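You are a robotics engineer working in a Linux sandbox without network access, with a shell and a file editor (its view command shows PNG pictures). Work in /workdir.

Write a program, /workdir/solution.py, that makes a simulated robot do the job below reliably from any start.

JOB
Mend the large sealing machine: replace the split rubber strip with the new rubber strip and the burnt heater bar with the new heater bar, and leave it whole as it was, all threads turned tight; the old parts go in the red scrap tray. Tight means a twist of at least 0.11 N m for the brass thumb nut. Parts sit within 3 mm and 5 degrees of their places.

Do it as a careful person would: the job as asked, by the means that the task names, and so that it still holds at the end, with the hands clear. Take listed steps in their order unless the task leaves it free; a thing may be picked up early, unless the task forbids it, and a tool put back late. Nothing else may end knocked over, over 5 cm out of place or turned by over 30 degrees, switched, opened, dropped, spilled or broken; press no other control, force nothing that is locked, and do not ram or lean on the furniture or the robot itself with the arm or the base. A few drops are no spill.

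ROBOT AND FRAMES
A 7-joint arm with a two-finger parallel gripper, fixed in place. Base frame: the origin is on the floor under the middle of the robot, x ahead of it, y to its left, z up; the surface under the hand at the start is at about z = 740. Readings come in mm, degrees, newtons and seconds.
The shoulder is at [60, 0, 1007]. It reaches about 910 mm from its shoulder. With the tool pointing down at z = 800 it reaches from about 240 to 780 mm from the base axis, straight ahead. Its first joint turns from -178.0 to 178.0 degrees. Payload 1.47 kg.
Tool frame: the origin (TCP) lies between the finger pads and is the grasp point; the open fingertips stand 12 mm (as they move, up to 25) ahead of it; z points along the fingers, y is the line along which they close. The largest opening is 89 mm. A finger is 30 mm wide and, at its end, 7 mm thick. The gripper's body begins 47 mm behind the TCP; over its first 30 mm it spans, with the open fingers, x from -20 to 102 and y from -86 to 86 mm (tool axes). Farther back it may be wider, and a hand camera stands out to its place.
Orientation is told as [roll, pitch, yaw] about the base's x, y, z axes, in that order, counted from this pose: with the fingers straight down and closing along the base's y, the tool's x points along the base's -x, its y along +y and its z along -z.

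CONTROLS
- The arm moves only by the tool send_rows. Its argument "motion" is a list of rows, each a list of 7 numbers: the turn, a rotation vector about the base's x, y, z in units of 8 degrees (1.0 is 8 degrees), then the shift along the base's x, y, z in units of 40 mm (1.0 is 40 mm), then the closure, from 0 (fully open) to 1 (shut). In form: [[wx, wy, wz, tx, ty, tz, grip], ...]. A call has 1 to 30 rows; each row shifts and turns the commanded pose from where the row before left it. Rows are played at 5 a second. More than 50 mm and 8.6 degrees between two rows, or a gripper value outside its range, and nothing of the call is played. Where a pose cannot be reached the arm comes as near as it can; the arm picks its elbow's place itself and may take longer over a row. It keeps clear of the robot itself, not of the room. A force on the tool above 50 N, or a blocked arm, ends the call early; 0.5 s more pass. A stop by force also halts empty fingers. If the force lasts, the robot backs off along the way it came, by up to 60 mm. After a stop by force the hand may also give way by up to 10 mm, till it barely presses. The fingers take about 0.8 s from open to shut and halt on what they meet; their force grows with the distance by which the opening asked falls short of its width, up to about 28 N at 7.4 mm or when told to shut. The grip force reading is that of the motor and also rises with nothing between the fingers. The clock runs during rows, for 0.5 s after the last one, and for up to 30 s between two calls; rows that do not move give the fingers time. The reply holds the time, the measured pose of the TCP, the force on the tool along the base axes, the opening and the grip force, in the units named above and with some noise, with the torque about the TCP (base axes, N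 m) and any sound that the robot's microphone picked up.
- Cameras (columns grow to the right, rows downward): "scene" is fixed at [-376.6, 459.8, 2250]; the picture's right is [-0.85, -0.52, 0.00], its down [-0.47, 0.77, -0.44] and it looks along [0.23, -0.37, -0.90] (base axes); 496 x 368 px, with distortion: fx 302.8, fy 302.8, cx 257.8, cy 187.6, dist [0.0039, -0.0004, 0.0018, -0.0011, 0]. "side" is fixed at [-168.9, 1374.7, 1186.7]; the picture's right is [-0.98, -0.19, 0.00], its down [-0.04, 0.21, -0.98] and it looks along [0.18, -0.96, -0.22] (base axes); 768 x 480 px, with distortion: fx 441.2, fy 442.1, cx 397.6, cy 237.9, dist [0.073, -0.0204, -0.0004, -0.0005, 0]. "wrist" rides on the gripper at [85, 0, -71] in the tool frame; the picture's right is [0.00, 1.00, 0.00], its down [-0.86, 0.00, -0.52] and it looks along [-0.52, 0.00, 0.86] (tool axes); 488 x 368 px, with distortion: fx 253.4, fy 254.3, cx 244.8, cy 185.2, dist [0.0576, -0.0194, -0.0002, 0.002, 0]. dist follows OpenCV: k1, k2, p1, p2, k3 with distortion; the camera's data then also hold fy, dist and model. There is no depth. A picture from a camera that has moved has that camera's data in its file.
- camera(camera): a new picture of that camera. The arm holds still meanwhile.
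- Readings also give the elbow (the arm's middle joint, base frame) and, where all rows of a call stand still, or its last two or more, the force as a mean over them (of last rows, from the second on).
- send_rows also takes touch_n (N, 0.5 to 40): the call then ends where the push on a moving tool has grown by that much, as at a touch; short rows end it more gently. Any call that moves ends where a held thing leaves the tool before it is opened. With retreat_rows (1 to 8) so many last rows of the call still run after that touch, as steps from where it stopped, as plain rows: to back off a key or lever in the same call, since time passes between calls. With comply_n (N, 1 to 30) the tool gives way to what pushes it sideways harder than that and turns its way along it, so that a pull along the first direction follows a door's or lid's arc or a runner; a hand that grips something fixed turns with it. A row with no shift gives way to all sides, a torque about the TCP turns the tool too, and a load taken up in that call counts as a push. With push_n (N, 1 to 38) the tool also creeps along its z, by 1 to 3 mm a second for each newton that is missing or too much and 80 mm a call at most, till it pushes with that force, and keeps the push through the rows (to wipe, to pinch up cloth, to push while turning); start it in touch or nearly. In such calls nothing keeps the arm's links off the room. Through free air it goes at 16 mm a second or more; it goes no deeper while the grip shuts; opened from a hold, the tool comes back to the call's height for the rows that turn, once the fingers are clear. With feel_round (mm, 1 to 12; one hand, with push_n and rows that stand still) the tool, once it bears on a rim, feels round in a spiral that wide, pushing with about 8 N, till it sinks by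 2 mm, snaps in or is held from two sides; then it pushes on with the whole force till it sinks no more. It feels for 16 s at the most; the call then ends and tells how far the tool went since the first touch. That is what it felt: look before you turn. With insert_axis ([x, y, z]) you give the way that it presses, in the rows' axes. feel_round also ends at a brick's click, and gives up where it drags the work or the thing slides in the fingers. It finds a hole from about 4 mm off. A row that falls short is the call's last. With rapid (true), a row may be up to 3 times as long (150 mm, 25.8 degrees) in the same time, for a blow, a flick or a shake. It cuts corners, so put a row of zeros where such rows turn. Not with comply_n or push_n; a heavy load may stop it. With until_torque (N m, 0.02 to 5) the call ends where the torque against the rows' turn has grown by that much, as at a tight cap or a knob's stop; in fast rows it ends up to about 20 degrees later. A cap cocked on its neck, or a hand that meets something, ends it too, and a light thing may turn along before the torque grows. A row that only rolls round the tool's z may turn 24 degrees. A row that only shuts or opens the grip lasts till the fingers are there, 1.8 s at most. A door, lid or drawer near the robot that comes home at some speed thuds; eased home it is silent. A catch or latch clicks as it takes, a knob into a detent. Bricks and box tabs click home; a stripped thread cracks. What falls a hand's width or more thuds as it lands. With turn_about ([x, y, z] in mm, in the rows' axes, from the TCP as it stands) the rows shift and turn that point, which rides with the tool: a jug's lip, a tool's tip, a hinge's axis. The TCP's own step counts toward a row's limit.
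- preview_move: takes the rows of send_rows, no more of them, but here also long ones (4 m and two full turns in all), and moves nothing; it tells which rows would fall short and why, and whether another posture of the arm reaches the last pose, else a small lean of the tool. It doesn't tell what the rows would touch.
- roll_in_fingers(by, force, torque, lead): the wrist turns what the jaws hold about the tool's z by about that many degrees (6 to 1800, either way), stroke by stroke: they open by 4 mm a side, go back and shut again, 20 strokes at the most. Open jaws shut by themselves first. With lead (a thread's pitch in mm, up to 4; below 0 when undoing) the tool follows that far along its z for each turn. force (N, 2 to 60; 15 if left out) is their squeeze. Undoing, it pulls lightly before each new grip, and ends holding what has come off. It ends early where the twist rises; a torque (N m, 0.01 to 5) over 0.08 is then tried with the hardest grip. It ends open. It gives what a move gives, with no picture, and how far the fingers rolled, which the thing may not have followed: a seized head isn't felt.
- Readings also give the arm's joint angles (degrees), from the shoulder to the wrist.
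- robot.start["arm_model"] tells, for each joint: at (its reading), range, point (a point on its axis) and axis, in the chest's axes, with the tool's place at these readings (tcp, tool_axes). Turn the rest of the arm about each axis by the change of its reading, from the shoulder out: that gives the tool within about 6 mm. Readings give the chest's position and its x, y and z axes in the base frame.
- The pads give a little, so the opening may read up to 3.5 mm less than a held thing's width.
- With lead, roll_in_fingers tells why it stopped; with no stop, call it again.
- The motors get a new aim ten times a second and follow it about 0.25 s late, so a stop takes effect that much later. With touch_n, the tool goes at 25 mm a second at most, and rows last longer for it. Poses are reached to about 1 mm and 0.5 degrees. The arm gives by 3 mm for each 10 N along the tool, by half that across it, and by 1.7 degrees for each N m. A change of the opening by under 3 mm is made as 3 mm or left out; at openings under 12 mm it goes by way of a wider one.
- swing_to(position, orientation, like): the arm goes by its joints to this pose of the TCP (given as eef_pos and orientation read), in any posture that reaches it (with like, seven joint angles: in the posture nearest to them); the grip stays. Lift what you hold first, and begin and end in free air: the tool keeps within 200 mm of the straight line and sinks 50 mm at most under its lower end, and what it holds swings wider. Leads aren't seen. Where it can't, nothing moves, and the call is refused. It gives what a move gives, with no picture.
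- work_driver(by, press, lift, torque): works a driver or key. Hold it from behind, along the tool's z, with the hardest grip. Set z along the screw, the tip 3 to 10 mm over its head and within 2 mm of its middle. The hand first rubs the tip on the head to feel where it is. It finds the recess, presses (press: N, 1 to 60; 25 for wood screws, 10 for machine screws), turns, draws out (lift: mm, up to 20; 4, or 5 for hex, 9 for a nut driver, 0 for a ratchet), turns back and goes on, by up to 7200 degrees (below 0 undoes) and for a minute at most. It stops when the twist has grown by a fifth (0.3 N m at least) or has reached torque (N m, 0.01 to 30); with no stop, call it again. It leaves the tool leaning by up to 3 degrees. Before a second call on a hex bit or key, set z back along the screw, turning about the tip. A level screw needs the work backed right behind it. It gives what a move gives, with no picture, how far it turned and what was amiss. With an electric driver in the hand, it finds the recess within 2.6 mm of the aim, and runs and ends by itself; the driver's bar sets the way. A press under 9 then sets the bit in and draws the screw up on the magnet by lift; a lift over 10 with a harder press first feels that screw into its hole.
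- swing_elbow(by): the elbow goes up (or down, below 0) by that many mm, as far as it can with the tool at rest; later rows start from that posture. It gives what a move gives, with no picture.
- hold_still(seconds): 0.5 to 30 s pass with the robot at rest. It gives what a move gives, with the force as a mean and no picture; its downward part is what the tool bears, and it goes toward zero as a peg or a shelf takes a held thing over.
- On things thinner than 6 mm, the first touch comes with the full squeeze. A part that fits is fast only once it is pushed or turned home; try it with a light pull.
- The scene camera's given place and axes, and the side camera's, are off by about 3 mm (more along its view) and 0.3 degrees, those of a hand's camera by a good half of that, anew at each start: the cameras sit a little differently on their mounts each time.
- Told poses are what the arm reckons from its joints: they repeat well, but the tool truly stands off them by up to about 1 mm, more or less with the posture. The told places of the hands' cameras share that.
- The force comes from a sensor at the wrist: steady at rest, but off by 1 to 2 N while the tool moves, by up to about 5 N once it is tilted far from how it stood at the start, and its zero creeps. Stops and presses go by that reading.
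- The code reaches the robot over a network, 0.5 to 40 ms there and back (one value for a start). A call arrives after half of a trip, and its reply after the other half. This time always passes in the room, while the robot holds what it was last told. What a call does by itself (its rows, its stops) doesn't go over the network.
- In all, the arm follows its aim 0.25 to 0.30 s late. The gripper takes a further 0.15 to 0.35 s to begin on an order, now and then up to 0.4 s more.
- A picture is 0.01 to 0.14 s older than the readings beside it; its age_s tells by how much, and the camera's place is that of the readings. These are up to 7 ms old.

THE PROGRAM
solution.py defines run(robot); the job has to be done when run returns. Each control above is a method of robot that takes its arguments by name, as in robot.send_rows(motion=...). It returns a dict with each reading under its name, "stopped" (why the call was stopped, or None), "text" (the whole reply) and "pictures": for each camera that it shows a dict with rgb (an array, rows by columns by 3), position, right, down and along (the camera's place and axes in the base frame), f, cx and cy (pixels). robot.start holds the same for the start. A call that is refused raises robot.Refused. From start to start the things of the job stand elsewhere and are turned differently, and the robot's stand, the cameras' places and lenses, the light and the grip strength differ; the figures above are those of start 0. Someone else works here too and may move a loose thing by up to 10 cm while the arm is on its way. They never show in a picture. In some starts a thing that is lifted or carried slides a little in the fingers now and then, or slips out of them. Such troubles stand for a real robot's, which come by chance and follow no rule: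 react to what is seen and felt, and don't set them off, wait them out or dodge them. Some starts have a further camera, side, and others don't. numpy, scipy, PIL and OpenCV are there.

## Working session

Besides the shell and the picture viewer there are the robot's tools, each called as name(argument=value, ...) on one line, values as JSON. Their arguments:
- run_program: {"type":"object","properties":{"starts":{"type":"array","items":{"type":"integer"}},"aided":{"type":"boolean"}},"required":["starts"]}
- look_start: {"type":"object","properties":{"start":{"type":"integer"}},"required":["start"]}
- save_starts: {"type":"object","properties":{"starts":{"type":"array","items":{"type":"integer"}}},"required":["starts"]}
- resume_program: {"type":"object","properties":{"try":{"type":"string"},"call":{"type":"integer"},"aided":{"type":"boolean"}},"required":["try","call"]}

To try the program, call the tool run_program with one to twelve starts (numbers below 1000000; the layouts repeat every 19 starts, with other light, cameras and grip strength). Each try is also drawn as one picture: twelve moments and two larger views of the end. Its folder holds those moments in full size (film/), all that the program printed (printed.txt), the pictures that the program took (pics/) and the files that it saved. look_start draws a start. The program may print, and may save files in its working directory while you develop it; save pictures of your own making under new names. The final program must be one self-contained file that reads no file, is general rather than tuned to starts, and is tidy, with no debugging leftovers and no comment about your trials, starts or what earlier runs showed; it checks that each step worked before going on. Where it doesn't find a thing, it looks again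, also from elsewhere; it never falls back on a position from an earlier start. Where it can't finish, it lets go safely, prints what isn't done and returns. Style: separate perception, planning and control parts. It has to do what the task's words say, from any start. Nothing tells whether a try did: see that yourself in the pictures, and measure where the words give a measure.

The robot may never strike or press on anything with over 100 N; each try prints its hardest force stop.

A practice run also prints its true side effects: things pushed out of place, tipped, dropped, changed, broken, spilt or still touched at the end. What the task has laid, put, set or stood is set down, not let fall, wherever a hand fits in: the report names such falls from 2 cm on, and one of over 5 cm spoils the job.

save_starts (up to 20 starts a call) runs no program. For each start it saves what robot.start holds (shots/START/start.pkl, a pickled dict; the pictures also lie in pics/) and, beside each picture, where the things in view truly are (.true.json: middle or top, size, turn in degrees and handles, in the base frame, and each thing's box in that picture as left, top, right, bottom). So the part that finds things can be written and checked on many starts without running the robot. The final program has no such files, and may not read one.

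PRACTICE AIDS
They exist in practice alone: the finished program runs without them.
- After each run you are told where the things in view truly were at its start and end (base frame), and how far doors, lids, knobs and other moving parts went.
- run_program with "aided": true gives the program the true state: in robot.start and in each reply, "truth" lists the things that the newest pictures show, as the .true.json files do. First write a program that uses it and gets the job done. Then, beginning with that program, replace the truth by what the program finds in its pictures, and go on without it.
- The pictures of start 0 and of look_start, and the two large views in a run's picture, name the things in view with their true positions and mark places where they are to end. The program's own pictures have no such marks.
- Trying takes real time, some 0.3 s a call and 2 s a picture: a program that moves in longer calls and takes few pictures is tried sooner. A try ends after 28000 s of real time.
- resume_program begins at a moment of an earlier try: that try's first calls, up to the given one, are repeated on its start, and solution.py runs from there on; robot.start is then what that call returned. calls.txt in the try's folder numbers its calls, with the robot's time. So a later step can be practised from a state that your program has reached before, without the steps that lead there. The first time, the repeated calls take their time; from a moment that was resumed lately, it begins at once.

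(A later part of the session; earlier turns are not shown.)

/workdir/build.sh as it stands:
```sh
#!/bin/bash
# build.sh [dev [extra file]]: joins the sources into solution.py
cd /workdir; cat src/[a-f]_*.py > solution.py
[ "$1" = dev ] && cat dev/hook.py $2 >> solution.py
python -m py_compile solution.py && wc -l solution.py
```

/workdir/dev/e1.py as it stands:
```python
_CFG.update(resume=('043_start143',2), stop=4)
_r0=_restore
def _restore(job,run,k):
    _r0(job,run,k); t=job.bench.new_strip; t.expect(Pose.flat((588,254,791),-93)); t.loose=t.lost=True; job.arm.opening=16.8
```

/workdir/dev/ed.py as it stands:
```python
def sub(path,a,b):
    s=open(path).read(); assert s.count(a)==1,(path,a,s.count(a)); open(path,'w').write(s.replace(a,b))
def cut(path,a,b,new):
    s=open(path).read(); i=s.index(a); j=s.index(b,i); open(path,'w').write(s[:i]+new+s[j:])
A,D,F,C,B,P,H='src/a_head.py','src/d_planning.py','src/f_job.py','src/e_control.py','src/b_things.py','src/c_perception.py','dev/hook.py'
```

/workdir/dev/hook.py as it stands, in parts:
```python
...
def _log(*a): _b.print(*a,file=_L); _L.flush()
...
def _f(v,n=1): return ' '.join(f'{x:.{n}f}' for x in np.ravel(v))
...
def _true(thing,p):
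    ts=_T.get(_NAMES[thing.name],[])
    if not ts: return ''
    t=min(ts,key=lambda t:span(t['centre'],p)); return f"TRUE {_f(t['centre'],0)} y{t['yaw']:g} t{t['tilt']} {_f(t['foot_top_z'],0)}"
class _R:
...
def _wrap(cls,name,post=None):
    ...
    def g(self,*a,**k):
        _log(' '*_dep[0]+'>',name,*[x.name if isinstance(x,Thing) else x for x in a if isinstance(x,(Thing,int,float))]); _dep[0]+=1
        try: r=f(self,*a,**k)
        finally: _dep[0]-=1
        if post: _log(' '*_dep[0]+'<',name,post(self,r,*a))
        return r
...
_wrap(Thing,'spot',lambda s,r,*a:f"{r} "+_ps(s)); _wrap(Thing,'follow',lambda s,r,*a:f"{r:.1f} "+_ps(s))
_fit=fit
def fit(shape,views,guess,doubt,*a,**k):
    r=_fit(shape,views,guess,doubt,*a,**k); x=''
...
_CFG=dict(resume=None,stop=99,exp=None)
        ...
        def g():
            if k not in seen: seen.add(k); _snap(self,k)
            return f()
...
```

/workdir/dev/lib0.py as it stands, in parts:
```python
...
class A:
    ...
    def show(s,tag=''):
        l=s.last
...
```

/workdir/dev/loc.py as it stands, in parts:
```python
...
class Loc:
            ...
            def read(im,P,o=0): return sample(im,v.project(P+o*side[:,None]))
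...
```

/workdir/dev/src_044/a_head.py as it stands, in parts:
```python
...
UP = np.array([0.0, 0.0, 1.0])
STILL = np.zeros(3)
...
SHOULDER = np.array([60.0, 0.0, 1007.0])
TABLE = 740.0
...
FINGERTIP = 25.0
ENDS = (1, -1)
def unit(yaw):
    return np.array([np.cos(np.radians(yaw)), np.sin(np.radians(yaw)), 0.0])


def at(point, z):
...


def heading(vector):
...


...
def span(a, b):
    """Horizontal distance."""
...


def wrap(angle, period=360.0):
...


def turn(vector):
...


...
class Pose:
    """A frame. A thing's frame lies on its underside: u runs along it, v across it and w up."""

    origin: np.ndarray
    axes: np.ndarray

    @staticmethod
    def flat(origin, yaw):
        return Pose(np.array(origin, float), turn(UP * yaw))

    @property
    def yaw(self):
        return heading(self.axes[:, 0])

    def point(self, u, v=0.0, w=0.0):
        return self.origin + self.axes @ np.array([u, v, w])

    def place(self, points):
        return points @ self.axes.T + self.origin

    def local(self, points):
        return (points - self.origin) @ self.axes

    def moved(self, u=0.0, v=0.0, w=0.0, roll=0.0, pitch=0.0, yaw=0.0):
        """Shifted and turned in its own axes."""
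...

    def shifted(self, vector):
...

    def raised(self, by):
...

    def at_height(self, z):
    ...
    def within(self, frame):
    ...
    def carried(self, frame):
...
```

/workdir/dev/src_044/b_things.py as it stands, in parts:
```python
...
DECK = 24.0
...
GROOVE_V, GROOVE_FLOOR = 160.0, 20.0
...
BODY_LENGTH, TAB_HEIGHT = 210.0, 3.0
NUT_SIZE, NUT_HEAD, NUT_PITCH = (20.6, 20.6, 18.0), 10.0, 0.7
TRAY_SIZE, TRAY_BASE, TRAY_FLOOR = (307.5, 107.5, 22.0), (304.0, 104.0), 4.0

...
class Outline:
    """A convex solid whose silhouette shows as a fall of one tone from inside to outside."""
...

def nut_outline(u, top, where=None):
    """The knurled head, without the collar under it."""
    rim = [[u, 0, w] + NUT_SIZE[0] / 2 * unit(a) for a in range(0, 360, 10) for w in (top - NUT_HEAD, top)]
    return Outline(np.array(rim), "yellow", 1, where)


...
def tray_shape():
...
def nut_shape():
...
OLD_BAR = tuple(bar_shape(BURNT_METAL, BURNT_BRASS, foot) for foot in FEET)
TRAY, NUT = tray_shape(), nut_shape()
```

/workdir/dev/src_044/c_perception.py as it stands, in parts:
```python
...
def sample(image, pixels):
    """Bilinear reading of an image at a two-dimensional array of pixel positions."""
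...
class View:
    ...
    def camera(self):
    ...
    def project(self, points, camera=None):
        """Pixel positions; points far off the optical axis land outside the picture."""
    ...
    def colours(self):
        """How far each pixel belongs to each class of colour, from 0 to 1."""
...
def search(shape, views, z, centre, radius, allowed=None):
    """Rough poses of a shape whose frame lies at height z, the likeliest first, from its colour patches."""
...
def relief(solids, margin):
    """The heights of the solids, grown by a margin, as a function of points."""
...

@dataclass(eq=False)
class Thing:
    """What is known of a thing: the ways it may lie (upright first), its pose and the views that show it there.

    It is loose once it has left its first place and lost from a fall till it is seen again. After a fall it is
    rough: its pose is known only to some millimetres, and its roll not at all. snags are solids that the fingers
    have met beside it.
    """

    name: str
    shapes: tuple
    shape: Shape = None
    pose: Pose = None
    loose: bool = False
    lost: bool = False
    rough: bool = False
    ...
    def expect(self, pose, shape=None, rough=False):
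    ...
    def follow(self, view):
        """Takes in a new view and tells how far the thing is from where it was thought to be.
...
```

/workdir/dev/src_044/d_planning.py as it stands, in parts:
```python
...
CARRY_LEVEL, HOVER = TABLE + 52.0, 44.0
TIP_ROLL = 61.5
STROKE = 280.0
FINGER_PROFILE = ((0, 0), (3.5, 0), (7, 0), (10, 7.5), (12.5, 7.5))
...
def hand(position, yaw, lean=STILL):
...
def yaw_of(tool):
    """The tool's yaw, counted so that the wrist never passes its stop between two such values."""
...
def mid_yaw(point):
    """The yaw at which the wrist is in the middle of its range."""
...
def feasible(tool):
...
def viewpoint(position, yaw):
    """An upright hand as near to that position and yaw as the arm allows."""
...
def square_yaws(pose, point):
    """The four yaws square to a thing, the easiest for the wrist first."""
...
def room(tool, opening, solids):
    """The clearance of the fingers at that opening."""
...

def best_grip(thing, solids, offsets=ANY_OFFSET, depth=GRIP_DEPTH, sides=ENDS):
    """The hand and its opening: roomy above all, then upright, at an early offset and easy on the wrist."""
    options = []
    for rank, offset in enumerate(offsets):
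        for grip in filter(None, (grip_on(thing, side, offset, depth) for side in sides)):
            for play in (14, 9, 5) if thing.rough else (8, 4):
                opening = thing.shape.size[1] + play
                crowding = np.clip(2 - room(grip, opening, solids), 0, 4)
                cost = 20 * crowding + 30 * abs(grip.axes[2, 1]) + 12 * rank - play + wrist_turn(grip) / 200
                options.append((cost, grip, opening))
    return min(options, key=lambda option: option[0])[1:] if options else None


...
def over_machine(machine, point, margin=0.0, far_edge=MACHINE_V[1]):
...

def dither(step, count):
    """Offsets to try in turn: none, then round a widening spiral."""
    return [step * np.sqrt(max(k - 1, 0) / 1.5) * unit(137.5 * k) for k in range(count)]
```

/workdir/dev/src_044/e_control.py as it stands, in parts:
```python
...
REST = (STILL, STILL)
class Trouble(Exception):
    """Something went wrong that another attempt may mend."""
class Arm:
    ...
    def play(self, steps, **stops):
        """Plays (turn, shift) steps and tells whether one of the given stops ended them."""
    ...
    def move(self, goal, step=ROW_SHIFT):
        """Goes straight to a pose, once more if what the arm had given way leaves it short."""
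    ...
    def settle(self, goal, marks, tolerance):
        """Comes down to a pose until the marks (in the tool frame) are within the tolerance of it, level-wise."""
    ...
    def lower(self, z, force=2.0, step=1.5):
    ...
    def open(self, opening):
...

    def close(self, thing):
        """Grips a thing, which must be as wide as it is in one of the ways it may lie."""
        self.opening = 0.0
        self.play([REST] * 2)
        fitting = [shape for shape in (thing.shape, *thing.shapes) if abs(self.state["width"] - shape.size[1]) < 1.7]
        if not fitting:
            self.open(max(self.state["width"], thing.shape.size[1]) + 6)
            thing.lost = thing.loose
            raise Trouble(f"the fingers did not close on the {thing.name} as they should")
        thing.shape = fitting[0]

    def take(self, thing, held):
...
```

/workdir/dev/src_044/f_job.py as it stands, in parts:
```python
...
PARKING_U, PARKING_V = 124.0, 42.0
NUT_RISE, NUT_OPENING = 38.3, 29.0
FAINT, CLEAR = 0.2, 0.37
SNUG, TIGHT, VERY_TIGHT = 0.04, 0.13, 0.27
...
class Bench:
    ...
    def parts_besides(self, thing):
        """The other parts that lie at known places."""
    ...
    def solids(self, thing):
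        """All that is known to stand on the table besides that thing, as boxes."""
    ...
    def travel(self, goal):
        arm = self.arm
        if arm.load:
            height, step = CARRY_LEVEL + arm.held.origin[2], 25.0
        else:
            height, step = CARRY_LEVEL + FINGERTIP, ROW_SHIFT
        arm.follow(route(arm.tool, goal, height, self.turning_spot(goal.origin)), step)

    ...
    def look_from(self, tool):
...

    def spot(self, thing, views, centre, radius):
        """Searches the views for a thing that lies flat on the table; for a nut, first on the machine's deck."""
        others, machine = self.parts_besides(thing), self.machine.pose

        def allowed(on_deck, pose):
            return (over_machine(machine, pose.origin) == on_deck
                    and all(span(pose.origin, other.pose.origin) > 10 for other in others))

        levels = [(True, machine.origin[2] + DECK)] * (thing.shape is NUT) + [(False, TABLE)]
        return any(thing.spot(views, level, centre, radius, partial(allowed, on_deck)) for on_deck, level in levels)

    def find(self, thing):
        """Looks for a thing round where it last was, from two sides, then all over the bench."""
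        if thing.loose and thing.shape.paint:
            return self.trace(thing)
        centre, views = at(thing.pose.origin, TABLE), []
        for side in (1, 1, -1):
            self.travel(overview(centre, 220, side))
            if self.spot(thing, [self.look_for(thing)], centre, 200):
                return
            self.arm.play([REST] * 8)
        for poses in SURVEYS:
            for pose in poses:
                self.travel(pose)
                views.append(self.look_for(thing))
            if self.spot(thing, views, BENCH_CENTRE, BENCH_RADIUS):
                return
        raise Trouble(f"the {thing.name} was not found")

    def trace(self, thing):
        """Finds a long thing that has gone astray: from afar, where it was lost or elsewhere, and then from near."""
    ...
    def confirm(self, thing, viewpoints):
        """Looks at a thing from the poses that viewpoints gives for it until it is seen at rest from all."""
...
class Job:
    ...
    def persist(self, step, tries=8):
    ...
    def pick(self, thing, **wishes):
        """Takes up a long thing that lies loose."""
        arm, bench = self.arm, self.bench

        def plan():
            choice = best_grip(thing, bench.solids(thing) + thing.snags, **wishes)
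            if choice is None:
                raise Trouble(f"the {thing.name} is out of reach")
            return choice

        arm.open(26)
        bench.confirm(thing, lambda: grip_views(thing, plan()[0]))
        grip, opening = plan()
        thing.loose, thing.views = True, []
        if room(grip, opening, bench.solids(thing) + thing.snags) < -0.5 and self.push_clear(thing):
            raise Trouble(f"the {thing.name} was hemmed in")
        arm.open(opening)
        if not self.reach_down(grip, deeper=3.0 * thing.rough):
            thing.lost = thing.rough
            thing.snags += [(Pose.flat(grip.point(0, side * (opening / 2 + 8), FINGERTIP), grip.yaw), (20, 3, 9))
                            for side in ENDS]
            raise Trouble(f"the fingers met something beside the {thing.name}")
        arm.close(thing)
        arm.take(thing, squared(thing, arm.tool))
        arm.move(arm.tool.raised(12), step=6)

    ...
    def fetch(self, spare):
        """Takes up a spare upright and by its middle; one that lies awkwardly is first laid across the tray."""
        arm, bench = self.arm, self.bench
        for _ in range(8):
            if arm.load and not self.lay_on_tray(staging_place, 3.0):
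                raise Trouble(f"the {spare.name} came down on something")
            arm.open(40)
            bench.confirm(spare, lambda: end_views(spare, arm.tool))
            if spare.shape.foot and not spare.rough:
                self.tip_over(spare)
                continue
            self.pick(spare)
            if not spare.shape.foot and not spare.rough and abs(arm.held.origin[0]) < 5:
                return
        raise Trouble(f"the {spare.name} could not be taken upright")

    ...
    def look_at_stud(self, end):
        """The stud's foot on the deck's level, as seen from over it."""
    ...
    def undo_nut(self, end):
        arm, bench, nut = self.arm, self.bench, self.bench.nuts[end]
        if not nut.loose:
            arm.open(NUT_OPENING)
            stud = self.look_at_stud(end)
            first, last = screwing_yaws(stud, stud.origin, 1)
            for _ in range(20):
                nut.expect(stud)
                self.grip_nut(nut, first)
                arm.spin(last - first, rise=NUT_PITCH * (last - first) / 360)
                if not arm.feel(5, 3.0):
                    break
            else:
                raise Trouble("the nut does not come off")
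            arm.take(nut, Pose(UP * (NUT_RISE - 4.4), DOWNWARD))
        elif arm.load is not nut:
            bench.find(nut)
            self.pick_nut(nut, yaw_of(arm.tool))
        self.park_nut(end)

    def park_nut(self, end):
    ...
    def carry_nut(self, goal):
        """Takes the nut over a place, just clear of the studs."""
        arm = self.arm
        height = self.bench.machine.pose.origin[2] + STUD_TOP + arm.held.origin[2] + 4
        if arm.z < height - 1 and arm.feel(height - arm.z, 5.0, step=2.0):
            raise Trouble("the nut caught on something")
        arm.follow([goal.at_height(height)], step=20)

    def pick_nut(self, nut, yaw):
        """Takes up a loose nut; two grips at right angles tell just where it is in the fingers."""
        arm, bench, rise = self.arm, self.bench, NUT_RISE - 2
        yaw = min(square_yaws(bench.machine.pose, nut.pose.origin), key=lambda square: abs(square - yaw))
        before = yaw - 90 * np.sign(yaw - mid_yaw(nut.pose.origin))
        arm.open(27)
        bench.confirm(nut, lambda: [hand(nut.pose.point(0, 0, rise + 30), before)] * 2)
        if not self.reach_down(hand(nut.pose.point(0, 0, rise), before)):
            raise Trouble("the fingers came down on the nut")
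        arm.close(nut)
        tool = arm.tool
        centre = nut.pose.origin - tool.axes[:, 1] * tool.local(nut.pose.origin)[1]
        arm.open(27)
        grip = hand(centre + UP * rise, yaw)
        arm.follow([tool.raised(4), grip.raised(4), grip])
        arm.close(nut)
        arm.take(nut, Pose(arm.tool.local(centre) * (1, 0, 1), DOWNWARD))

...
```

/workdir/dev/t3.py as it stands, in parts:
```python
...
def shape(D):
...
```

View /workdir/dev/a.png

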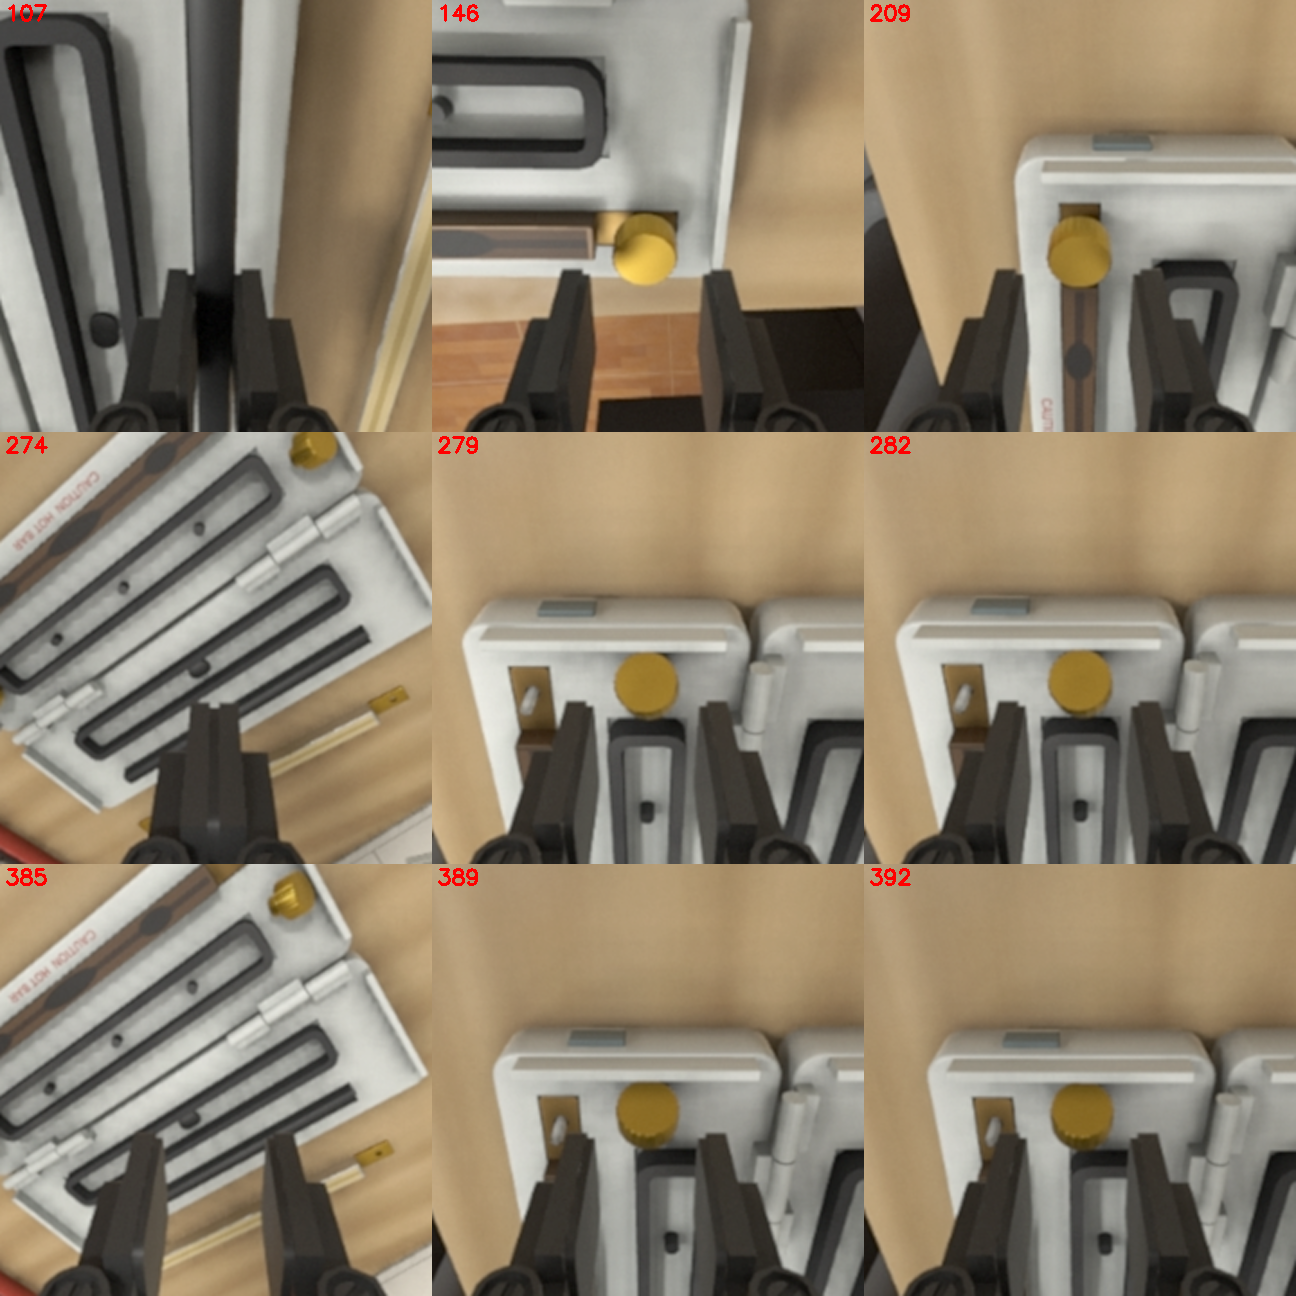

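```bash
cd /workdir && python - <<'E'
exec(open('dev/ed.py').read())
sub(A,'''    def point(self, u, v=0.0, w=0.0):''','''    @property
    def tilt(self):
        return np.degrees(np.arccos(np.clip(self.axes[2, 2], -1, 1)))

    def point(self, u, v=0.0, w=0.0):''')
sub(B,'''NUT_SIZE, NUT_HEAD, NUT_PITCH = (20.6, 20.6, 18.0), 10.0, 0.7
''','''NUT_SIZE, NUT_HEAD, NUT_COLLAR, NUT_PITCH = (20.6, 20.6, 18.0), 10.0, 10.0, 0.7
HEAD_MIDDLE = NUT_SIZE[2] - NUT_HEAD / 2
''')
sub(B,'''def nut_outline(u, top, where=None):
    """The knurled head, without the collar under it."""
    rim = [[u, 0, w] + NUT_SIZE[0] / 2 * unit(a) for a in range(0, 360, 10) for w in (top - NUT_HEAD, top)]
    return Outline(np.array(rim), "yellow", 1, where)
''','''def circles(diameter, heights, step):
    return np.array([diameter / 2 * unit(a) + UP * w for a in range(0, 360, step) for w in heights])


def nut_outline(u, top, where=None):
    """The knurled head, without the collar under it."""
    return Outline(circles(NUT_SIZE[0], (top - NUT_HEAD, top), 10) + (u, 0, 0), "yellow", 1, where)
''')
sub(B,'''TRAY, NUT = tray_shape(), nut_shape()
''','''TRAY, NUT = tray_shape(), nut_shape()
NUT_RIMS = np.vstack([circles(NUT_COLLAR, (0,), 20), circles(NUT_SIZE[0], (NUT_SIZE[2] - NUT_HEAD, NUT_SIZE[2]), 20)])
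''')
sub(P,'''@dataclass(eq=False)
class Thing:''','''class NutTracer:
    """Finds a nut at any tilt: it rests on something, and just fits into the brass that all the views show."""

    RIMS = NUT_RIMS - UP * HEAD_MIDDLE

    def __init__(self, views, guess, solids):
        self.views, self.centre = views, guess.point(0, 0, NUT_SIZE[2] / 2)
        self.floor, self.support = (relief(solids, margin) for margin in (-1, 3))
        self.maps = [self.map_of(view) for view in views]

    def map_of(self, view):
        """How far each pixel lies outside the brass, in mm at the nut."""
        brass = np.uint8((view.colours()["brass"] > 0.5) | (view.clear == 0))
        brass = cv2.morphologyEx(brass, cv2.MORPH_CLOSE, np.ones((3, 3), np.uint8))
        inside, outside = (cv2.distanceTransform(mask, cv2.DIST_L2, 5) for mask in (brass, 1 - brass))
        scale = view.camera.local(self.centre)[2] / view.picture["f"]
        return cv2.GaussianBlur(outside - inside, (0, 0), 0.8) * np.float32(scale)

    def overhang(self, points):
        """How far each set of points sticks out of the brass."""
        outside = [sample(distances, view.project(points)) for view, distances in zip(self.views, self.maps)]
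        return np.sqrt(np.mean(np.maximum(np.add(outside, 0.6), 0) ** 2, (0, 2)))

    def misfit(self, centres, axes):
        points = centres[:, None] + self.RIMS @ axes.transpose(0, 2, 1)
        sink, hover = (self.floor(points) - points[..., 2]).max(1), (points[..., 2] - self.support(points)).min(1)
        return np.hypot(self.overhang(points), 0.15 * np.maximum(np.maximum(sink, hover) - 1, 0))

    def find(self, rng):
        """The nut's pose, with v level, or None if there is no nut."""
        centres, axes = self.centre + rng.normal(0, 7, (12000, 3)), Rotation.random(12000, rng).as_matrix()
        misfits = self.misfit(centres, axes)
        for keep, scale in zip((300, 200, 150, 100, 60, 40, 20, 10, 5, 1), np.geomspace(1, 0.15, 10)):
            best, count = np.argsort(misfits)[:keep], 6000 // keep
            noise = scale * rng.normal(size=(keep * count, 6)) * (np.arange(keep * count) % count / count)[:, None]
            centres = np.repeat(centres[best], count, 0) + 4 * noise[:, :3]
            axes = turn(40 * noise[:, 3:]) @ np.repeat(axes[best], count, 0)
            misfits = self.misfit(centres, axes)
            best = misfits.reshape(keep, count).argmin(1) + count * np.arange(keep)
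            centres, axes, misfits = centres[best], axes[best], misfits[best]
        head = Pose(centres[0], axes[0])
        self.report = misfits[0], self.overhang(head.place(1.3 * self.RIMS)[None])[0]
        if misfits[0] > 0.8 or self.overhang(head.place(1.3 * self.RIMS)[None])[0] < 0.8:
            return None
        return Pose.flat(head.point(0, 0, -HEAD_MIDDLE), heading(head.axes[:, 2])).moved(pitch=head.tilt)


@dataclass(eq=False)
class Thing:''')
sub(P,'''    It is loose once it has left its first place and lost from a fall till it is seen again. After a fall it is
    rough: its pose is known only to some millimetres, and its roll not at all. snags are solids that the fingers
    have met beside it.
''','''    It is loose once it has left its first place and lost from a fall till it is seen again. After a fall a long
    thing is rough: its pose is known only to some millimetres, and its roll not at all. A nut is rough while it
    lies toppled. snags are solids that the fingers have met beside it.
''')
sub(D,'''def dither(step, count):''','''def nut_views(point, tool):
    """Hands that show a point at a slant from four sides, the nearer turn first."""
    yaws = [mid_yaw(point) + angle for angle in (-135, -45, 45, 135)]
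    hands = [viewpoint(at(point, CARRY_LEVEL + FINGERTIP) - 25 * unit(yaw), yaw) for yaw in yaws]
    return hands if yaw_of(tool) < mid_yaw(point) else hands[::-1]


def nut_holds(pose, machine):
    """The ways to hold a toppled nut: its pose, the middle of the hold, the hand's turn from the one that has
    the camera on the side of the nut's face, the width, and the highest level for the fingertips."""
    head = pose.point(0, 0, HEAD_MIDDLE)
    if pose.tilt > 160:
        for yaw in square_yaws(machine, head):
            pose = Pose.flat(head, yaw).moved(pitch=180).moved(w=-HEAD_MIDDLE)
            yield pose, head, 0, NUT_SIZE[1], head[2] + 1.5
            yield pose, head, 90, NUT_COLLAR, pose.origin[2] - 4
        return
    for angle in (0, 180):
        yield pose, head, angle, NUT_SIZE[1], head[2] + NUT_HEAD / 2 * abs(pose.axes[2, 2]) - 3.2
    if abs(pose.tilt - 90) < 15:
        for angle in (90, -90):
            yield pose, pose.point(0, 0, NUT_SIZE[2] / 2), angle, NUT_SIZE[2], pose.origin[2] + 2


def best_nut_grip(pose, machine, solids):
    """The hand, the width and the held pose for a toppled nut: roomy above all, then fit to right it, then deep."""
    options = []
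    for lying, middle, angle, width, level in nut_holds(pose, machine):
        yaw = heading(lying.axes[:, 1]) + 90 + angle
        for offset, deeper in product((-9, 0, 9), (0, 1, 2)):
            grip = hand(at(middle, level - deeper + FINGERTIP) + offset * unit(yaw), yaw)
            if feasible(grip):
                crowding = np.clip(1.5 - room(grip, width + NUT_PLAY, solids), 0, 4)
                cost = 20 * crowding + (0 if angle == 0 and offset < 0 else 15 - abs(offset) / -9) - deeper
                options.append((cost, grip, width, lying.within(grip)))
    return min(options, key=lambda option: option[0])[1:] if options else None


def righting_hands(machine, held):
    """The upright hand and the pitched one that lay a held nut down nearer to upright, beyond the strip's end.

    A nut rests on its face, on its side, on both its rims or on its collar; it goes from each to the next, and
    one that is not held so that it can be pitched is only laid down with its face to the strip.
    """
    end = max(ENDS, key=lambda end: -end * machine.axes[:, 0] @ (machine.origin - SHOULDER))
    inward = heading(-end * machine.axes[:, 0])
    spot = machine.point(end * RIGHTING_U, GROOVE_V, DECK)
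    lying = held.carried(hand(STILL, 180))
    turned = heading(lying.axes[:, 1]) - 90
    upright = viewpoint(spot + UP * 70, inward + 180 - turned)
    rest = 0 if lying.tilt < 72 else 50 if lying.tilt < 125 else 90
    pitch = min(lying.tilt - rest, MOST_PITCH) * (abs(wrap(turned)) < 1 and held.point(0, 0, HEAD_MIDDLE)[0] < -5)
    tool = upright.moved(pitch=pitch)
    nut = held.carried(tool)
    return upright, tool.shifted(spot - at(nut.point(0, 0, NUT_SIZE[2] / 2), nut.place(NUT_RIMS)[:, 2].min()))


def dither(step, count):''')
sub(D,'''TIP_ROLL = 61.5
''','''TIP_ROLL, MOST_PITCH = 61.5, 65.0
RIGHTING_U, NUT_PLAY = 123.0, 5.0
''')
sub(D,"15 - abs(offset) / -9","15 + abs(offset) / 9")
sub(C,'''    def close(self, thing):
        """Grips a thing, which must be as wide as it is in one of the ways it may lie."""
        self.opening = 0.0
        self.play([REST] * 2)
        fitting = [shape for shape in (thing.shape, *thing.shapes) if abs(self.state["width"] - shape.size[1]) < 1.7]
''','''    def close(self, thing, width=None):
        """Grips a thing, which must have that width, or else be as wide as it is in one of the ways it may lie."""
        self.opening = 0.0
        self.play([REST] * 2)
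        fitting = [shape for shape in (thing.shape, *thing.shapes)
                   if abs(self.state["width"] - (width or shape.size[1])) < 1.7]
''')
cut(F,'    def spot(self, thing, views, centre, radius):','    def find(self, thing):','''    def spot(self, thing, views, centre, radius):
        """Searches the views for a thing that lies flat on the table, or for a nut there or on the machine."""
        others, machine = self.parts_besides(thing), self.machine.pose

        def allowed(on_deck, pose):
            return (over_machine(machine, pose.origin) == on_deck
                    and all(span(pose.origin, other.pose.origin) > 10 for other in others))

        if thing.shape is not NUT:
            return thing.spot(views, TABLE, centre, radius, partial(allowed, False))
        guesses = [guess for on_deck, level in ((True, machine.origin[2] + DECK), (False, TABLE))
                   for guess in search(NUT, views, level, centre, radius, partial(allowed, on_deck))]
        return any(self.trace_nut(thing, pose) for _, pose in sorted(guesses, key=lambda guess: -guess[0])[:3])

    def trace_nut(self, nut, guess):
        """Looks from all round how a nut lies at about that place, and tells whether it is there."""
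        self.arm.move(self.arm.tool.at_height(max(self.arm.z, CARRY_LEVEL + FINGERTIP)))
        self.arm.open(60)
        views = [self.look_from(tool) for tool in nut_views(guess.origin, self.arm.tool)]
        pose = NutTracer(views, guess, self.solids(nut)).find(self.rng)
        if pose is None or any(span(pose.origin, other.pose.origin) < 10
                               for other in self.parts_besides(nut) if other.shape is NUT):
            return False
        if pose.tilt > TOPPLED:
            nut.expect(pose, rough=True)
        else:
            nut.expect(Pose.flat(pose.point(0, 0, HEAD_MIDDLE) - UP * HEAD_MIDDLE, 0))
        return True

''')
sub(F,'''NUT_RISE, NUT_OPENING = 38.3, 29.0
''','''NUT_RISE, NUT_OPENING, TOPPLED = 38.3, 29.0, 25.0
''')
sub(F,'''        elif arm.load is not nut:
            bench.find(nut)
            self.pick_nut(nut, yaw_of(arm.tool))
        self.park_nut(end)
''','''        else:
            self.recover_nut(end)
            self.pick_nut(nut, yaw_of(arm.tool))
        self.park_nut(end)

    def recover_nut(self, end):
        """Finds a nut that has gone astray and, if it lies toppled, stands it up step by step."""
        arm, nut = self.arm, self.bench.nuts[end]
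        for _ in range(8):
            if arm.load and nut.rough:
                self.right_nut(nut)
            elif arm.load:
                self.park_nut(end)
            self.bench.find(nut)
            if not nut.rough:
                return
            self.pick_toppled_nut(nut)
        raise Trouble("the nut could not be stood up")

    def pick_toppled_nut(self, nut):
        arm, bench = self.arm, self.bench
        choice = best_nut_grip(nut.pose, bench.machine.pose, bench.solids(nut) + nut.snags)
        if choice is None:
            raise Trouble("the nut is out of reach")
        grip, width, held = choice
        arm.open(width + NUT_PLAY)
        bench.travel(grip.at_height(CARRY_LEVEL + FINGERTIP))
        arm.settle(grip.raised(18), np.zeros((1, 3)), 0.6)
        if arm.lower(grip.origin[2]):
            arm.move(arm.tool.raised(0.8))
        if arm.z > grip.origin[2] + 3:
            nut.snags += snags_beside(grip, arm.opening)
            raise Trouble("the fingers met something beside the nut")
        arm.close(nut, width)
        arm.take(nut, held.shifted(UP * (arm.z - grip.origin[2])))
        arm.move(arm.tool.raised(20), step=6)

    def right_nut(self, nut):
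        arm = self.arm
        upright, goal = righting_hands(self.bench.machine.pose, arm.held)
        self.bench.travel(upright)
        arm.move(goal.raised(20), step=15)
        arm.settle(goal.raised(5), arm.held.origin[None], 0.8)
        arm.lower(goal.origin[2] - 4, force=1.5, step=1.0)
        arm.open(arm.state["width"] + NUT_PLAY)
        nut.lost = True
        arm.move(arm.tool.raised(30), step=6)
        arm.move(upright)
''')
sub(F,'''        arm.follow([goal.at_height(height)], step=20)
''','''        arm.follow([goal.at_height(height)], step=8)
''')
sub(F,'''        bench.confirm(nut, lambda: [hand(nut.pose.point(0, 0, rise + 30), before)] * 2)
''','''        bench.confirm(nut, lambda: [hand(nut.pose.point(0, 0, rise + 30), before)] * 2)
        if nut.rough:
            raise Trouble("the nut has toppled")
        arm.open(27)
''')
sub(F,'''        arm.open(27)
        bench.confirm(nut, lambda: [hand(nut.pose.point(0, 0, rise + 30), before)] * 2)
''','''        arm.open(40)
        bench.confirm(nut, lambda: [hand(nut.pose.point(0, 0, rise + 30), before)] * 2)
''')
sub(F,'''        if arm.load:
            self.park_nut(end)
        stud = self.look_at_stud(end)
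''','''        if arm.load or nut.lost or nut.rough:
            self.recover_nut(end)
        stud = self.look_at_stud(end)
''')
sub(F,'''            thing.snags += [(Pose.flat(grip.point(0, side * (opening / 2 + 8), FINGERTIP), grip.yaw), (20, 3, 9))
                            for side in ENDS]
''','''            thing.snags += snags_beside(grip, opening)
''')
sub(D,'''def best_grip(thing''','''def snags_beside(grip, opening):
    """Solids that stand for whatever the fingers have met on their way to a grip."""
    return [(Pose.flat(grip.point(0, side * (opening / 2 + 8), FINGERTIP), grip.yaw), (20, 3, 9)) for side in ENDS]


def best_grip(thing''')
E
grep -n "STEP" runs/036_start118/log.txt; grep -h -A3 "pick_nut" runs/036_start1*/log.txt | head -0; grep -h -B2 "follow.*thumb nut" runs/036_start1*/log.txt | grep "fit" | awk '{print $5,$6}' | sort | head -8
```

```text
1:STEP 0 at call 0
61:STEP 1 at call 38
98:STEP 2 at call 62
192:STEP 3 at call 106
217:STEP 4 at call 125
283:STEP 5 at call 182
358:STEP 6 at call 248
389:STEP 7 at call 266
477:STEP 8 at call 304
491:STEP 9 at call 312
545:STEP 10 at call 349
598:STEP 11 at call 397
715:STEP 12 at call 489
0.82 0.96
0.82 0.96
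0.86 0.90
0.89 0.95
0.90 0.92
0.93 0.92
0.93 0.92
0.93 0.94
```

```bash
cd /workdir && md5sum solution.py dev/solution_046.py && diff -r dev/src_044 src -x __pycache__ | grep -c '^[<>]'; grep -n "class NutTracer\|def righting_hands\|def recover_nut\|def snags_beside\|def trace_nut\|def tilt" src/*.py; sed -n '/def undo_nut/,/def tighten_nut/p' src/f_job.py; ls runs | tail -2
```

```text
8e7b922fb6a692725a7f1a3a4a6f0c50  solution.py
8e7b922fb6a692725a7f1a3a4a6f0c50  dev/solution_046.py
228
src/a_head.py:75:    def tilt(self):
src/c_perception.py:385:class NutTracer:
src/d_planning.py:137:def snags_beside(grip, opening):
src/d_planning.py:292:def righting_hands(machine, held):
src/f_job.py:132:    def trace_nut(self, nut, guess):
src/f_job.py:609:    def recover_nut(self, end):
    def undo_nut(self, end):
        arm, bench, nut = self.arm, self.bench, self.bench.nuts[end]
        if not nut.loose:
            arm.open(NUT_OPENING)
            stud = self.look_at_stud(end)
            first, last = screwing_yaws(stud, stud.origin, 1)
            for _ in range(20):
                nut.expect(stud)
                self.grip_nut(nut, first)
                arm.spin(last - first, rise=NUT_PITCH * (last - first) / 360)
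                if not arm.feel(5, 3.0):
                    break
            else:
                raise Trouble("the nut does not come off")
            arm.take(nut, Pose(UP * (NUT_RISE - 4.4), DOWNWARD))
        else:
            self.recover_nut(end)
            self.pick_nut(nut, yaw_of(arm.tool))
        self.park_nut(end)

    def recover_nut(self, end):
        """Finds a nut that has gone astray and, if it lies toppled, stands it up step by step."""
        arm, nut = self.arm, self.bench.nuts[end]
        for _ in range(8):
            if arm.load and nut.rough:
                self.right_nut(nut)
            elif arm.load:
                self.park_nut(end)
            self.bench.find(nut)
            if not nut.rough:
                return
            self.pick_toppled_nut(nut)
        raise Trouble("the nut could not be stood up")

    def pick_toppled_nut(self, nut):
        arm, bench = self.arm, self.bench
        choice = best_nut_grip(nut.pose, bench.machine.pose, bench.solids(nut) + nut.snags)
        if choice is None:
            raise Trouble("the nut is out of reach")
        grip, width, held = choice
        arm.open(width + NUT_PLAY)
        bench.travel(grip.at_height(CARRY_LEVEL + FINGERTIP))
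        arm.settle(grip.raised(18), np.zeros((1, 3)), 0.6)
        if arm.lower(grip.origin[2]):
            arm.move(arm.tool.raised(0.8))
        if arm.z > grip.origin[2] + 3:
            nut.snags += snags_beside(grip, arm.opening)
            raise Trouble("the fingers met something beside the nut")
        arm.close(nut, width)
        arm.take(nut, held.shifted(UP * (arm.z - grip.origin[2])))
        arm.move(arm.tool.raised(20), step=6)

    def right_nut(self, nut):
        arm = self.arm
        upright, goal = righting_hands(self.bench.machine.pose, arm.held)
        self.bench.travel(upright)
        arm.move(goal.raised(20), step=15)
        arm.settle(goal.raised(5), arm.held.origin[None], 0.8)
        arm.lower(goal.origin[2] - 4, force=1.5, step=1.0)
        arm.open(arm.state["width"] + NUT_PLAY)
        nut.lost = True
        arm.move(arm.tool.raised(30), step=6)
        arm.move(upright)

    def park_nut(self, end):
        arm = self.arm
        spot = self.bench.machine.pose.point(end * PARKING_U, PARKING_V, DECK)
        goal = hand(spot + UP * arm.held.origin[2], yaw_of(arm.tool))
        self.carry_nut(goal)
        if not self.set_down(goal):
            raise Trouble("the nut came down on something")

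    def carry_nut(self, goal):
        """Takes the nut over a place, just clear of the studs."""
        arm = self.arm
        height = self.bench.machine.pose.origin[2] + STUD_TOP + arm.held.origin[2] + 4
        if arm.z < height - 1 and arm.feel(height - arm.z, 5.0, step=2.0):
            raise Trouble("the nut caught on something")
        arm.follow([goal.at_height(height)], step=8)

    def pick_nut(self, nut, yaw):
        """Takes up a loose nut; two grips at right angles tell just where it is in the fingers."""
        arm, bench, rise = self.arm, self.bench, NUT_RISE - 2
        yaw = min(square_yaws(bench.machine.pose, nut.pose.origin), key=lambda square: abs(square - yaw))
        before = yaw - 90 * np.sign(yaw - mid_yaw(nut.pose.origin))
        arm.open(40)
        bench.confirm(nut, lambda: [hand(nut.pose.point(0, 0, rise + 30), before)] * 2)
        if nut.rough:
            raise Trouble("the nut has toppled")
        arm.open(27)
        if not self.reach_down(hand(nut.pose.point(0, 0, rise), before)):
            raise Trouble("the fingers came down on the nut")
        arm.close(nut)
        tool = arm.tool
        centre = nut.pose.origin - tool.axes[:, 1] * tool.local(nut.pose.origin)[1]
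        arm.open(27)
        grip = hand(centre + UP * rise, yaw)
        arm.follow([tool.raised(4), grip.raised(4), grip])
        arm.close(nut)
        arm.take(nut, Pose(arm.tool.local(centre) * (1, 0, 1), DOWNWARD))

    def start_nut(self, end):
        """Feels the nut onto its stud and turns it until the thread holds it."""
        arm, nut = self.arm, self.bench.nuts[end]
        if arm.load or nut.lost or nut.rough:
            self.recover_nut(end)
        stud = self.look_at_stud(end)
        first, last = screwing_yaws(stud, stud.origin, -1)
        self.pick_nut(nut, first)
        top = stud.origin + UP * (STUD_TOP - DECK)
        for offset in dither(0.5, 10):
            goal = hand(top + offset - hand(STILL, first).place(arm.held.origin), first)
            self.carry_nut(goal)
            arm.settle(goal.raised(2), arm.held.origin[None], 0.3)
            arm.lower(goal.origin[2] - 10, force=1.5, step=0.6)
            if arm.z < goal.origin[2] - 4:
                break
        else:
            raise Trouble("the nut did not go over its stud")
        for _ in range(3):
            arm.play([(STILL, -1.2 * UP), REST])
            arm.spin(last - first, rise=NUT_PITCH * (last - first) / 360)
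            if arm.feel(4, 2.5, step=0.7):
                arm.open(NUT_OPENING)
                nut.expect(stud)
                return
            arm.spin(first - last)
            arm.lower(goal.origin[2] - 10, force=1.5, step=0.6)
        raise Trouble("the nut did not take on its thread")

    def tighten_nut(self, end):
046_start169
046_start170
```

```bash
cd /workdir && python - <<'E'
exec(open('dev/ed.py').read())
sub(F,'''        arm.open(40)
        bench.confirm(nut, lambda''','''        arm.open(27)
        bench.confirm(nut, lambda''')
s=open(H).read()
s=s.replace("_fit=fit\n","""_wrap(NutTracer,'find',lambda s,r,*a:f"{_f(getattr(s,'report',0),2)} "+(f"mid {_f(r.point(0,0,9))} tilt {r.tilt:.0f} head {heading(r.axes[:,1])-90:.0f}" if r else 'none')+' '+_true(Thing('thumb nut',(NUT,)),s.centre))
_fit=fit
""",1)
open(H,'w').write(s)
E
cat > dev/nutexp.py <<'E'
# drops nuts on purpose (development only)
import random as _rd
def _nutexp(job):
    arm,b=job.arm,job.bench; R=_rd.Random(_CFG.get('seed',1)); m=b.machine.pose
    for i in range(_CFG.get('n',4)):
        end=R.choice(ENDS); nut=b.nuts[end]
        job.look_at_stud(end)
        job.persist(lambda:job.pick_nut(nut,mid_yaw(nut.pose.origin)+R.uniform(-90,90)))
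        u,v=R.uniform(118,132),R.uniform(8,50); pitch=R.choice(_CFG.get('pitches',(35,45,60))); yaw=mid_yaw(nut.pose.origin)+R.uniform(-100,100)
        if R.random()<_CFG.get('table',0): u,v=R.uniform(175,190),R.uniform(30,100)
        p=m.point(end*u,v,DECK+20+9); arm.move(arm.tool.raised(30))
        up=hand(p+UP*40,yaw); b.travel(up); g=up.moved(pitch=pitch); g=g.shifted(p-arm.held.carried(g).point(0,0,9))
        arm.move(g,step=15); arm.open(30); nut.lost=True; arm.move(arm.tool.raised(30)); arm.move(up)
        _log('DROP',i,end,f'{u:.0f} {v:.0f} pitch {pitch} yaw {yaw:.0f}',_true(nut,p))
        job.persist(lambda:job.undo_nut(end))
        b.look_from(hand(nut.pose.point(0,0,80),yaw_of(arm.tool)))
        _log('DONE',i,_f(nut.pose.origin),_true(nut,nut.pose.origin))
_CFG['exp']=_nutexp
E
cat dev/nutexp.py > dev/e1.py; echo "_CFG.update(resume=('036_start118',9),n=3,seed=1)" >> dev/e1.py; ./build.sh dev dev/e1.py
```

```text
2105 solution.py
```

resume_program(try="036_start118", call=312, aided=true)

```text
start 118: the program ran to its end; ended at 30204 s after 15162 calls; force stops 0; side effects: none; picture: runs/047_start118/film.png
truly, at the start (base frame, mm): large vacuum sealer middle [433.0, 287.0, 758.0], turned -93.0 degrees; new heater bar middle [650.0, 238.0, 746.0], turned -84.0 degrees; brass thumb nut middle [410.0, 410.0, 773.0], turned -93.0 degrees; brass thumb nut middle [399.0, 166.0, 773.0], turned -93.0 degrees; foam ring middle [447.0, 286.0, 768.0], turned -93.0 degrees; foam ring middle [523.0, 283.0, 768.0], turned -93.0 degrees; new rubber strip middle [696.0, 205.0, 747.0], turned -88.0 degrees; split rubber strip middle [564.0, 281.0, 767.0], turned -93.0 degrees; burnt heater bar middle [405.0, 288.0, 767.0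], turned -93.0 degrees; scrap top [536.0, -91.0, 744.0], turned -80.0 degrees; large sealer lid middle [536.0, 282.0, 752.0], turned to 180.0 degrees (shut 0.0, open 180.0); red scrap tray middle [536.0, -91.0, 751.0], turned -80.0 degrees; leaflet middle [827.0, 91.0, 873.0], turned -91.0 degrees; white card box lid flap middle [513.0, 469.0, 741.0], turned to 0.0 degrees (shut 90.0, open 0.0)
truly, at the end (base frame, mm): large vacuum sealer middle [432.0, 287.0, 758.0], turned -93.0 degrees; new heater bar middle [404.0, 289.0, 767.0], turned -93.0 degrees; brass thumb nut middle [452.0, 410.0, 773.0], turned 155.0 degrees; brass thumb nut middle [405.0, 156.0, 774.0], turned 115.0 degrees; foam ring middle [446.0, 286.0, 768.0], turned -93.0 degrees; foam ring middle [522.0, 283.0, 768.0], turned -93.0 degrees; new rubber strip middle [564.0, 280.0, 767.0], turned -93.0 degrees; split rubber strip middle [529.0, -65.0, 751.0], turned -170.0 degrees; burnt heater bar middle [535.0, -93.0, 750.0], turned -170.0 degrees; scrap top [536.0, -90.0, 744.0], turned -80.0 degrees
truly, parts that move: large sealer lid turns from 0 (shut) to 180 (open) degrees: 180 at the start, 180 to 180 on the way, 180 at the end; white card box lid flap turns from 90 (shut) to 0 (open) degrees: 0 at the start, 0 to 0 on the way, 0 at the end; white card box right lid wing turns from 90 (shut) to 0 (open) degrees: 0 at the start, 0 to 0 on the way, 0 at the end; white card box lid turns from 90 (shut) to 0 (open) degrees: 0 at the start, 0 to 0 on the way, 0 at the end; white card box left lid wing turns from 90 (shut) to 0 (open) degrees: 0 at the start, 0 to 0 on the way, 0 at the end; white card box right back ear turns from 90 (shut) to 0 (open) degrees: 0 at the start, 0 to 0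 on the way, 0 at the end; speaker volume knob turns from 0 (shut) to 270 (open) degrees: 0 at the start, 0 to 0 on the way, 0 at the end; white card box back wall turns from 90 (shut) to 0 (open) degrees: -0 at the start, -0 to -0 on the way, -0 at the end
und.
Trouble: the thumb nut was not found.
Trouble: the thumb nut was not found.
Trouble: the thumb nut was not found.
Trouble: the thumb nut was not found.
Trouble: the thumb nut was not found.
Trouble: the thumb nut was not found.
Trouble: the thumb nut was not found.
Trouble: the thumb nut was not found.
Trouble: the thumb nut was not found.
Trouble: the thumb nut was not found.
Trouble: the thumb nut was not found.
Trouble: the thumb nut was not found.
Trouble: the thumb nut was not found.
Trouble: the thumb nut was not found.
Trouble: the thumb nut was not found.
Trouble: the thumb nut was not found.
Trouble: the thumb nut was not found.
Trouble: the thumb nut was not found.
Trouble: the thumb nut was not found.
Trouble: the thumb nut was not found.
Trouble: the thumb nut was not found.
Trouble: the thumb nut was not found.
Trouble: the thumb nut was not found.
Trouble: the thumb nut was not found.
Trouble: the thumb nut was not found.
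Trouble: the thumb nut was not found.
Trouble: the thumb nut was not found.
Trouble: the thumb nut was not found.
Trouble: the thumb nut was not found.
Trouble: the thumb nut was not found.
Trouble: the thumb nut was not found.
Trouble: the thumb nut was not found.
Trouble: the thumb nut was not found.
Trouble: the thumb nut was not found.
Trouble: the thumb nut was not found.
Trouble: the thumb nut was not found.
Trouble: the thumb nut was not found.
Trouble: the thumb nut was not found.
Trouble: the thumb nut was not found.
Trouble: the thumb nut was not found.
Trouble: the thumb nut was not found.
Trouble: the thumb nut was not found.
Trouble: the thumb nut was not found.
Trouble: the thumb nut was not found.
Trouble: the thumb nut was not found.
Trouble: the thumb nut was not found.
Trouble: the thumb nut was not found.
Trouble: the thumb nut was not found.
Trouble: the thumb nut was not found.
Trouble: the thumb nut was not found.
Trouble: the thumb nut was not found.
Trouble: the thumb nut was not found.
Trouble: the thumb nut was not found.
Trouble: the thumb nut was not found.
Trouble: the thumb nut was not found.
Trouble: the thumb nut was not found.
Trouble: the thumb nut was not found.
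Trouble: the thumb nut was not found.
Trouble: the thumb nut was not found.
Trouble: the thumb nut was not found.
Trouble: the thumb nut was not found.
Trouble: the thumb nut was not found.
Trouble: the thumb nut was not found.
Trouble: the thumb nut was not found.
Gave up, as the thumb nut was not found. Not done: experiment.
```

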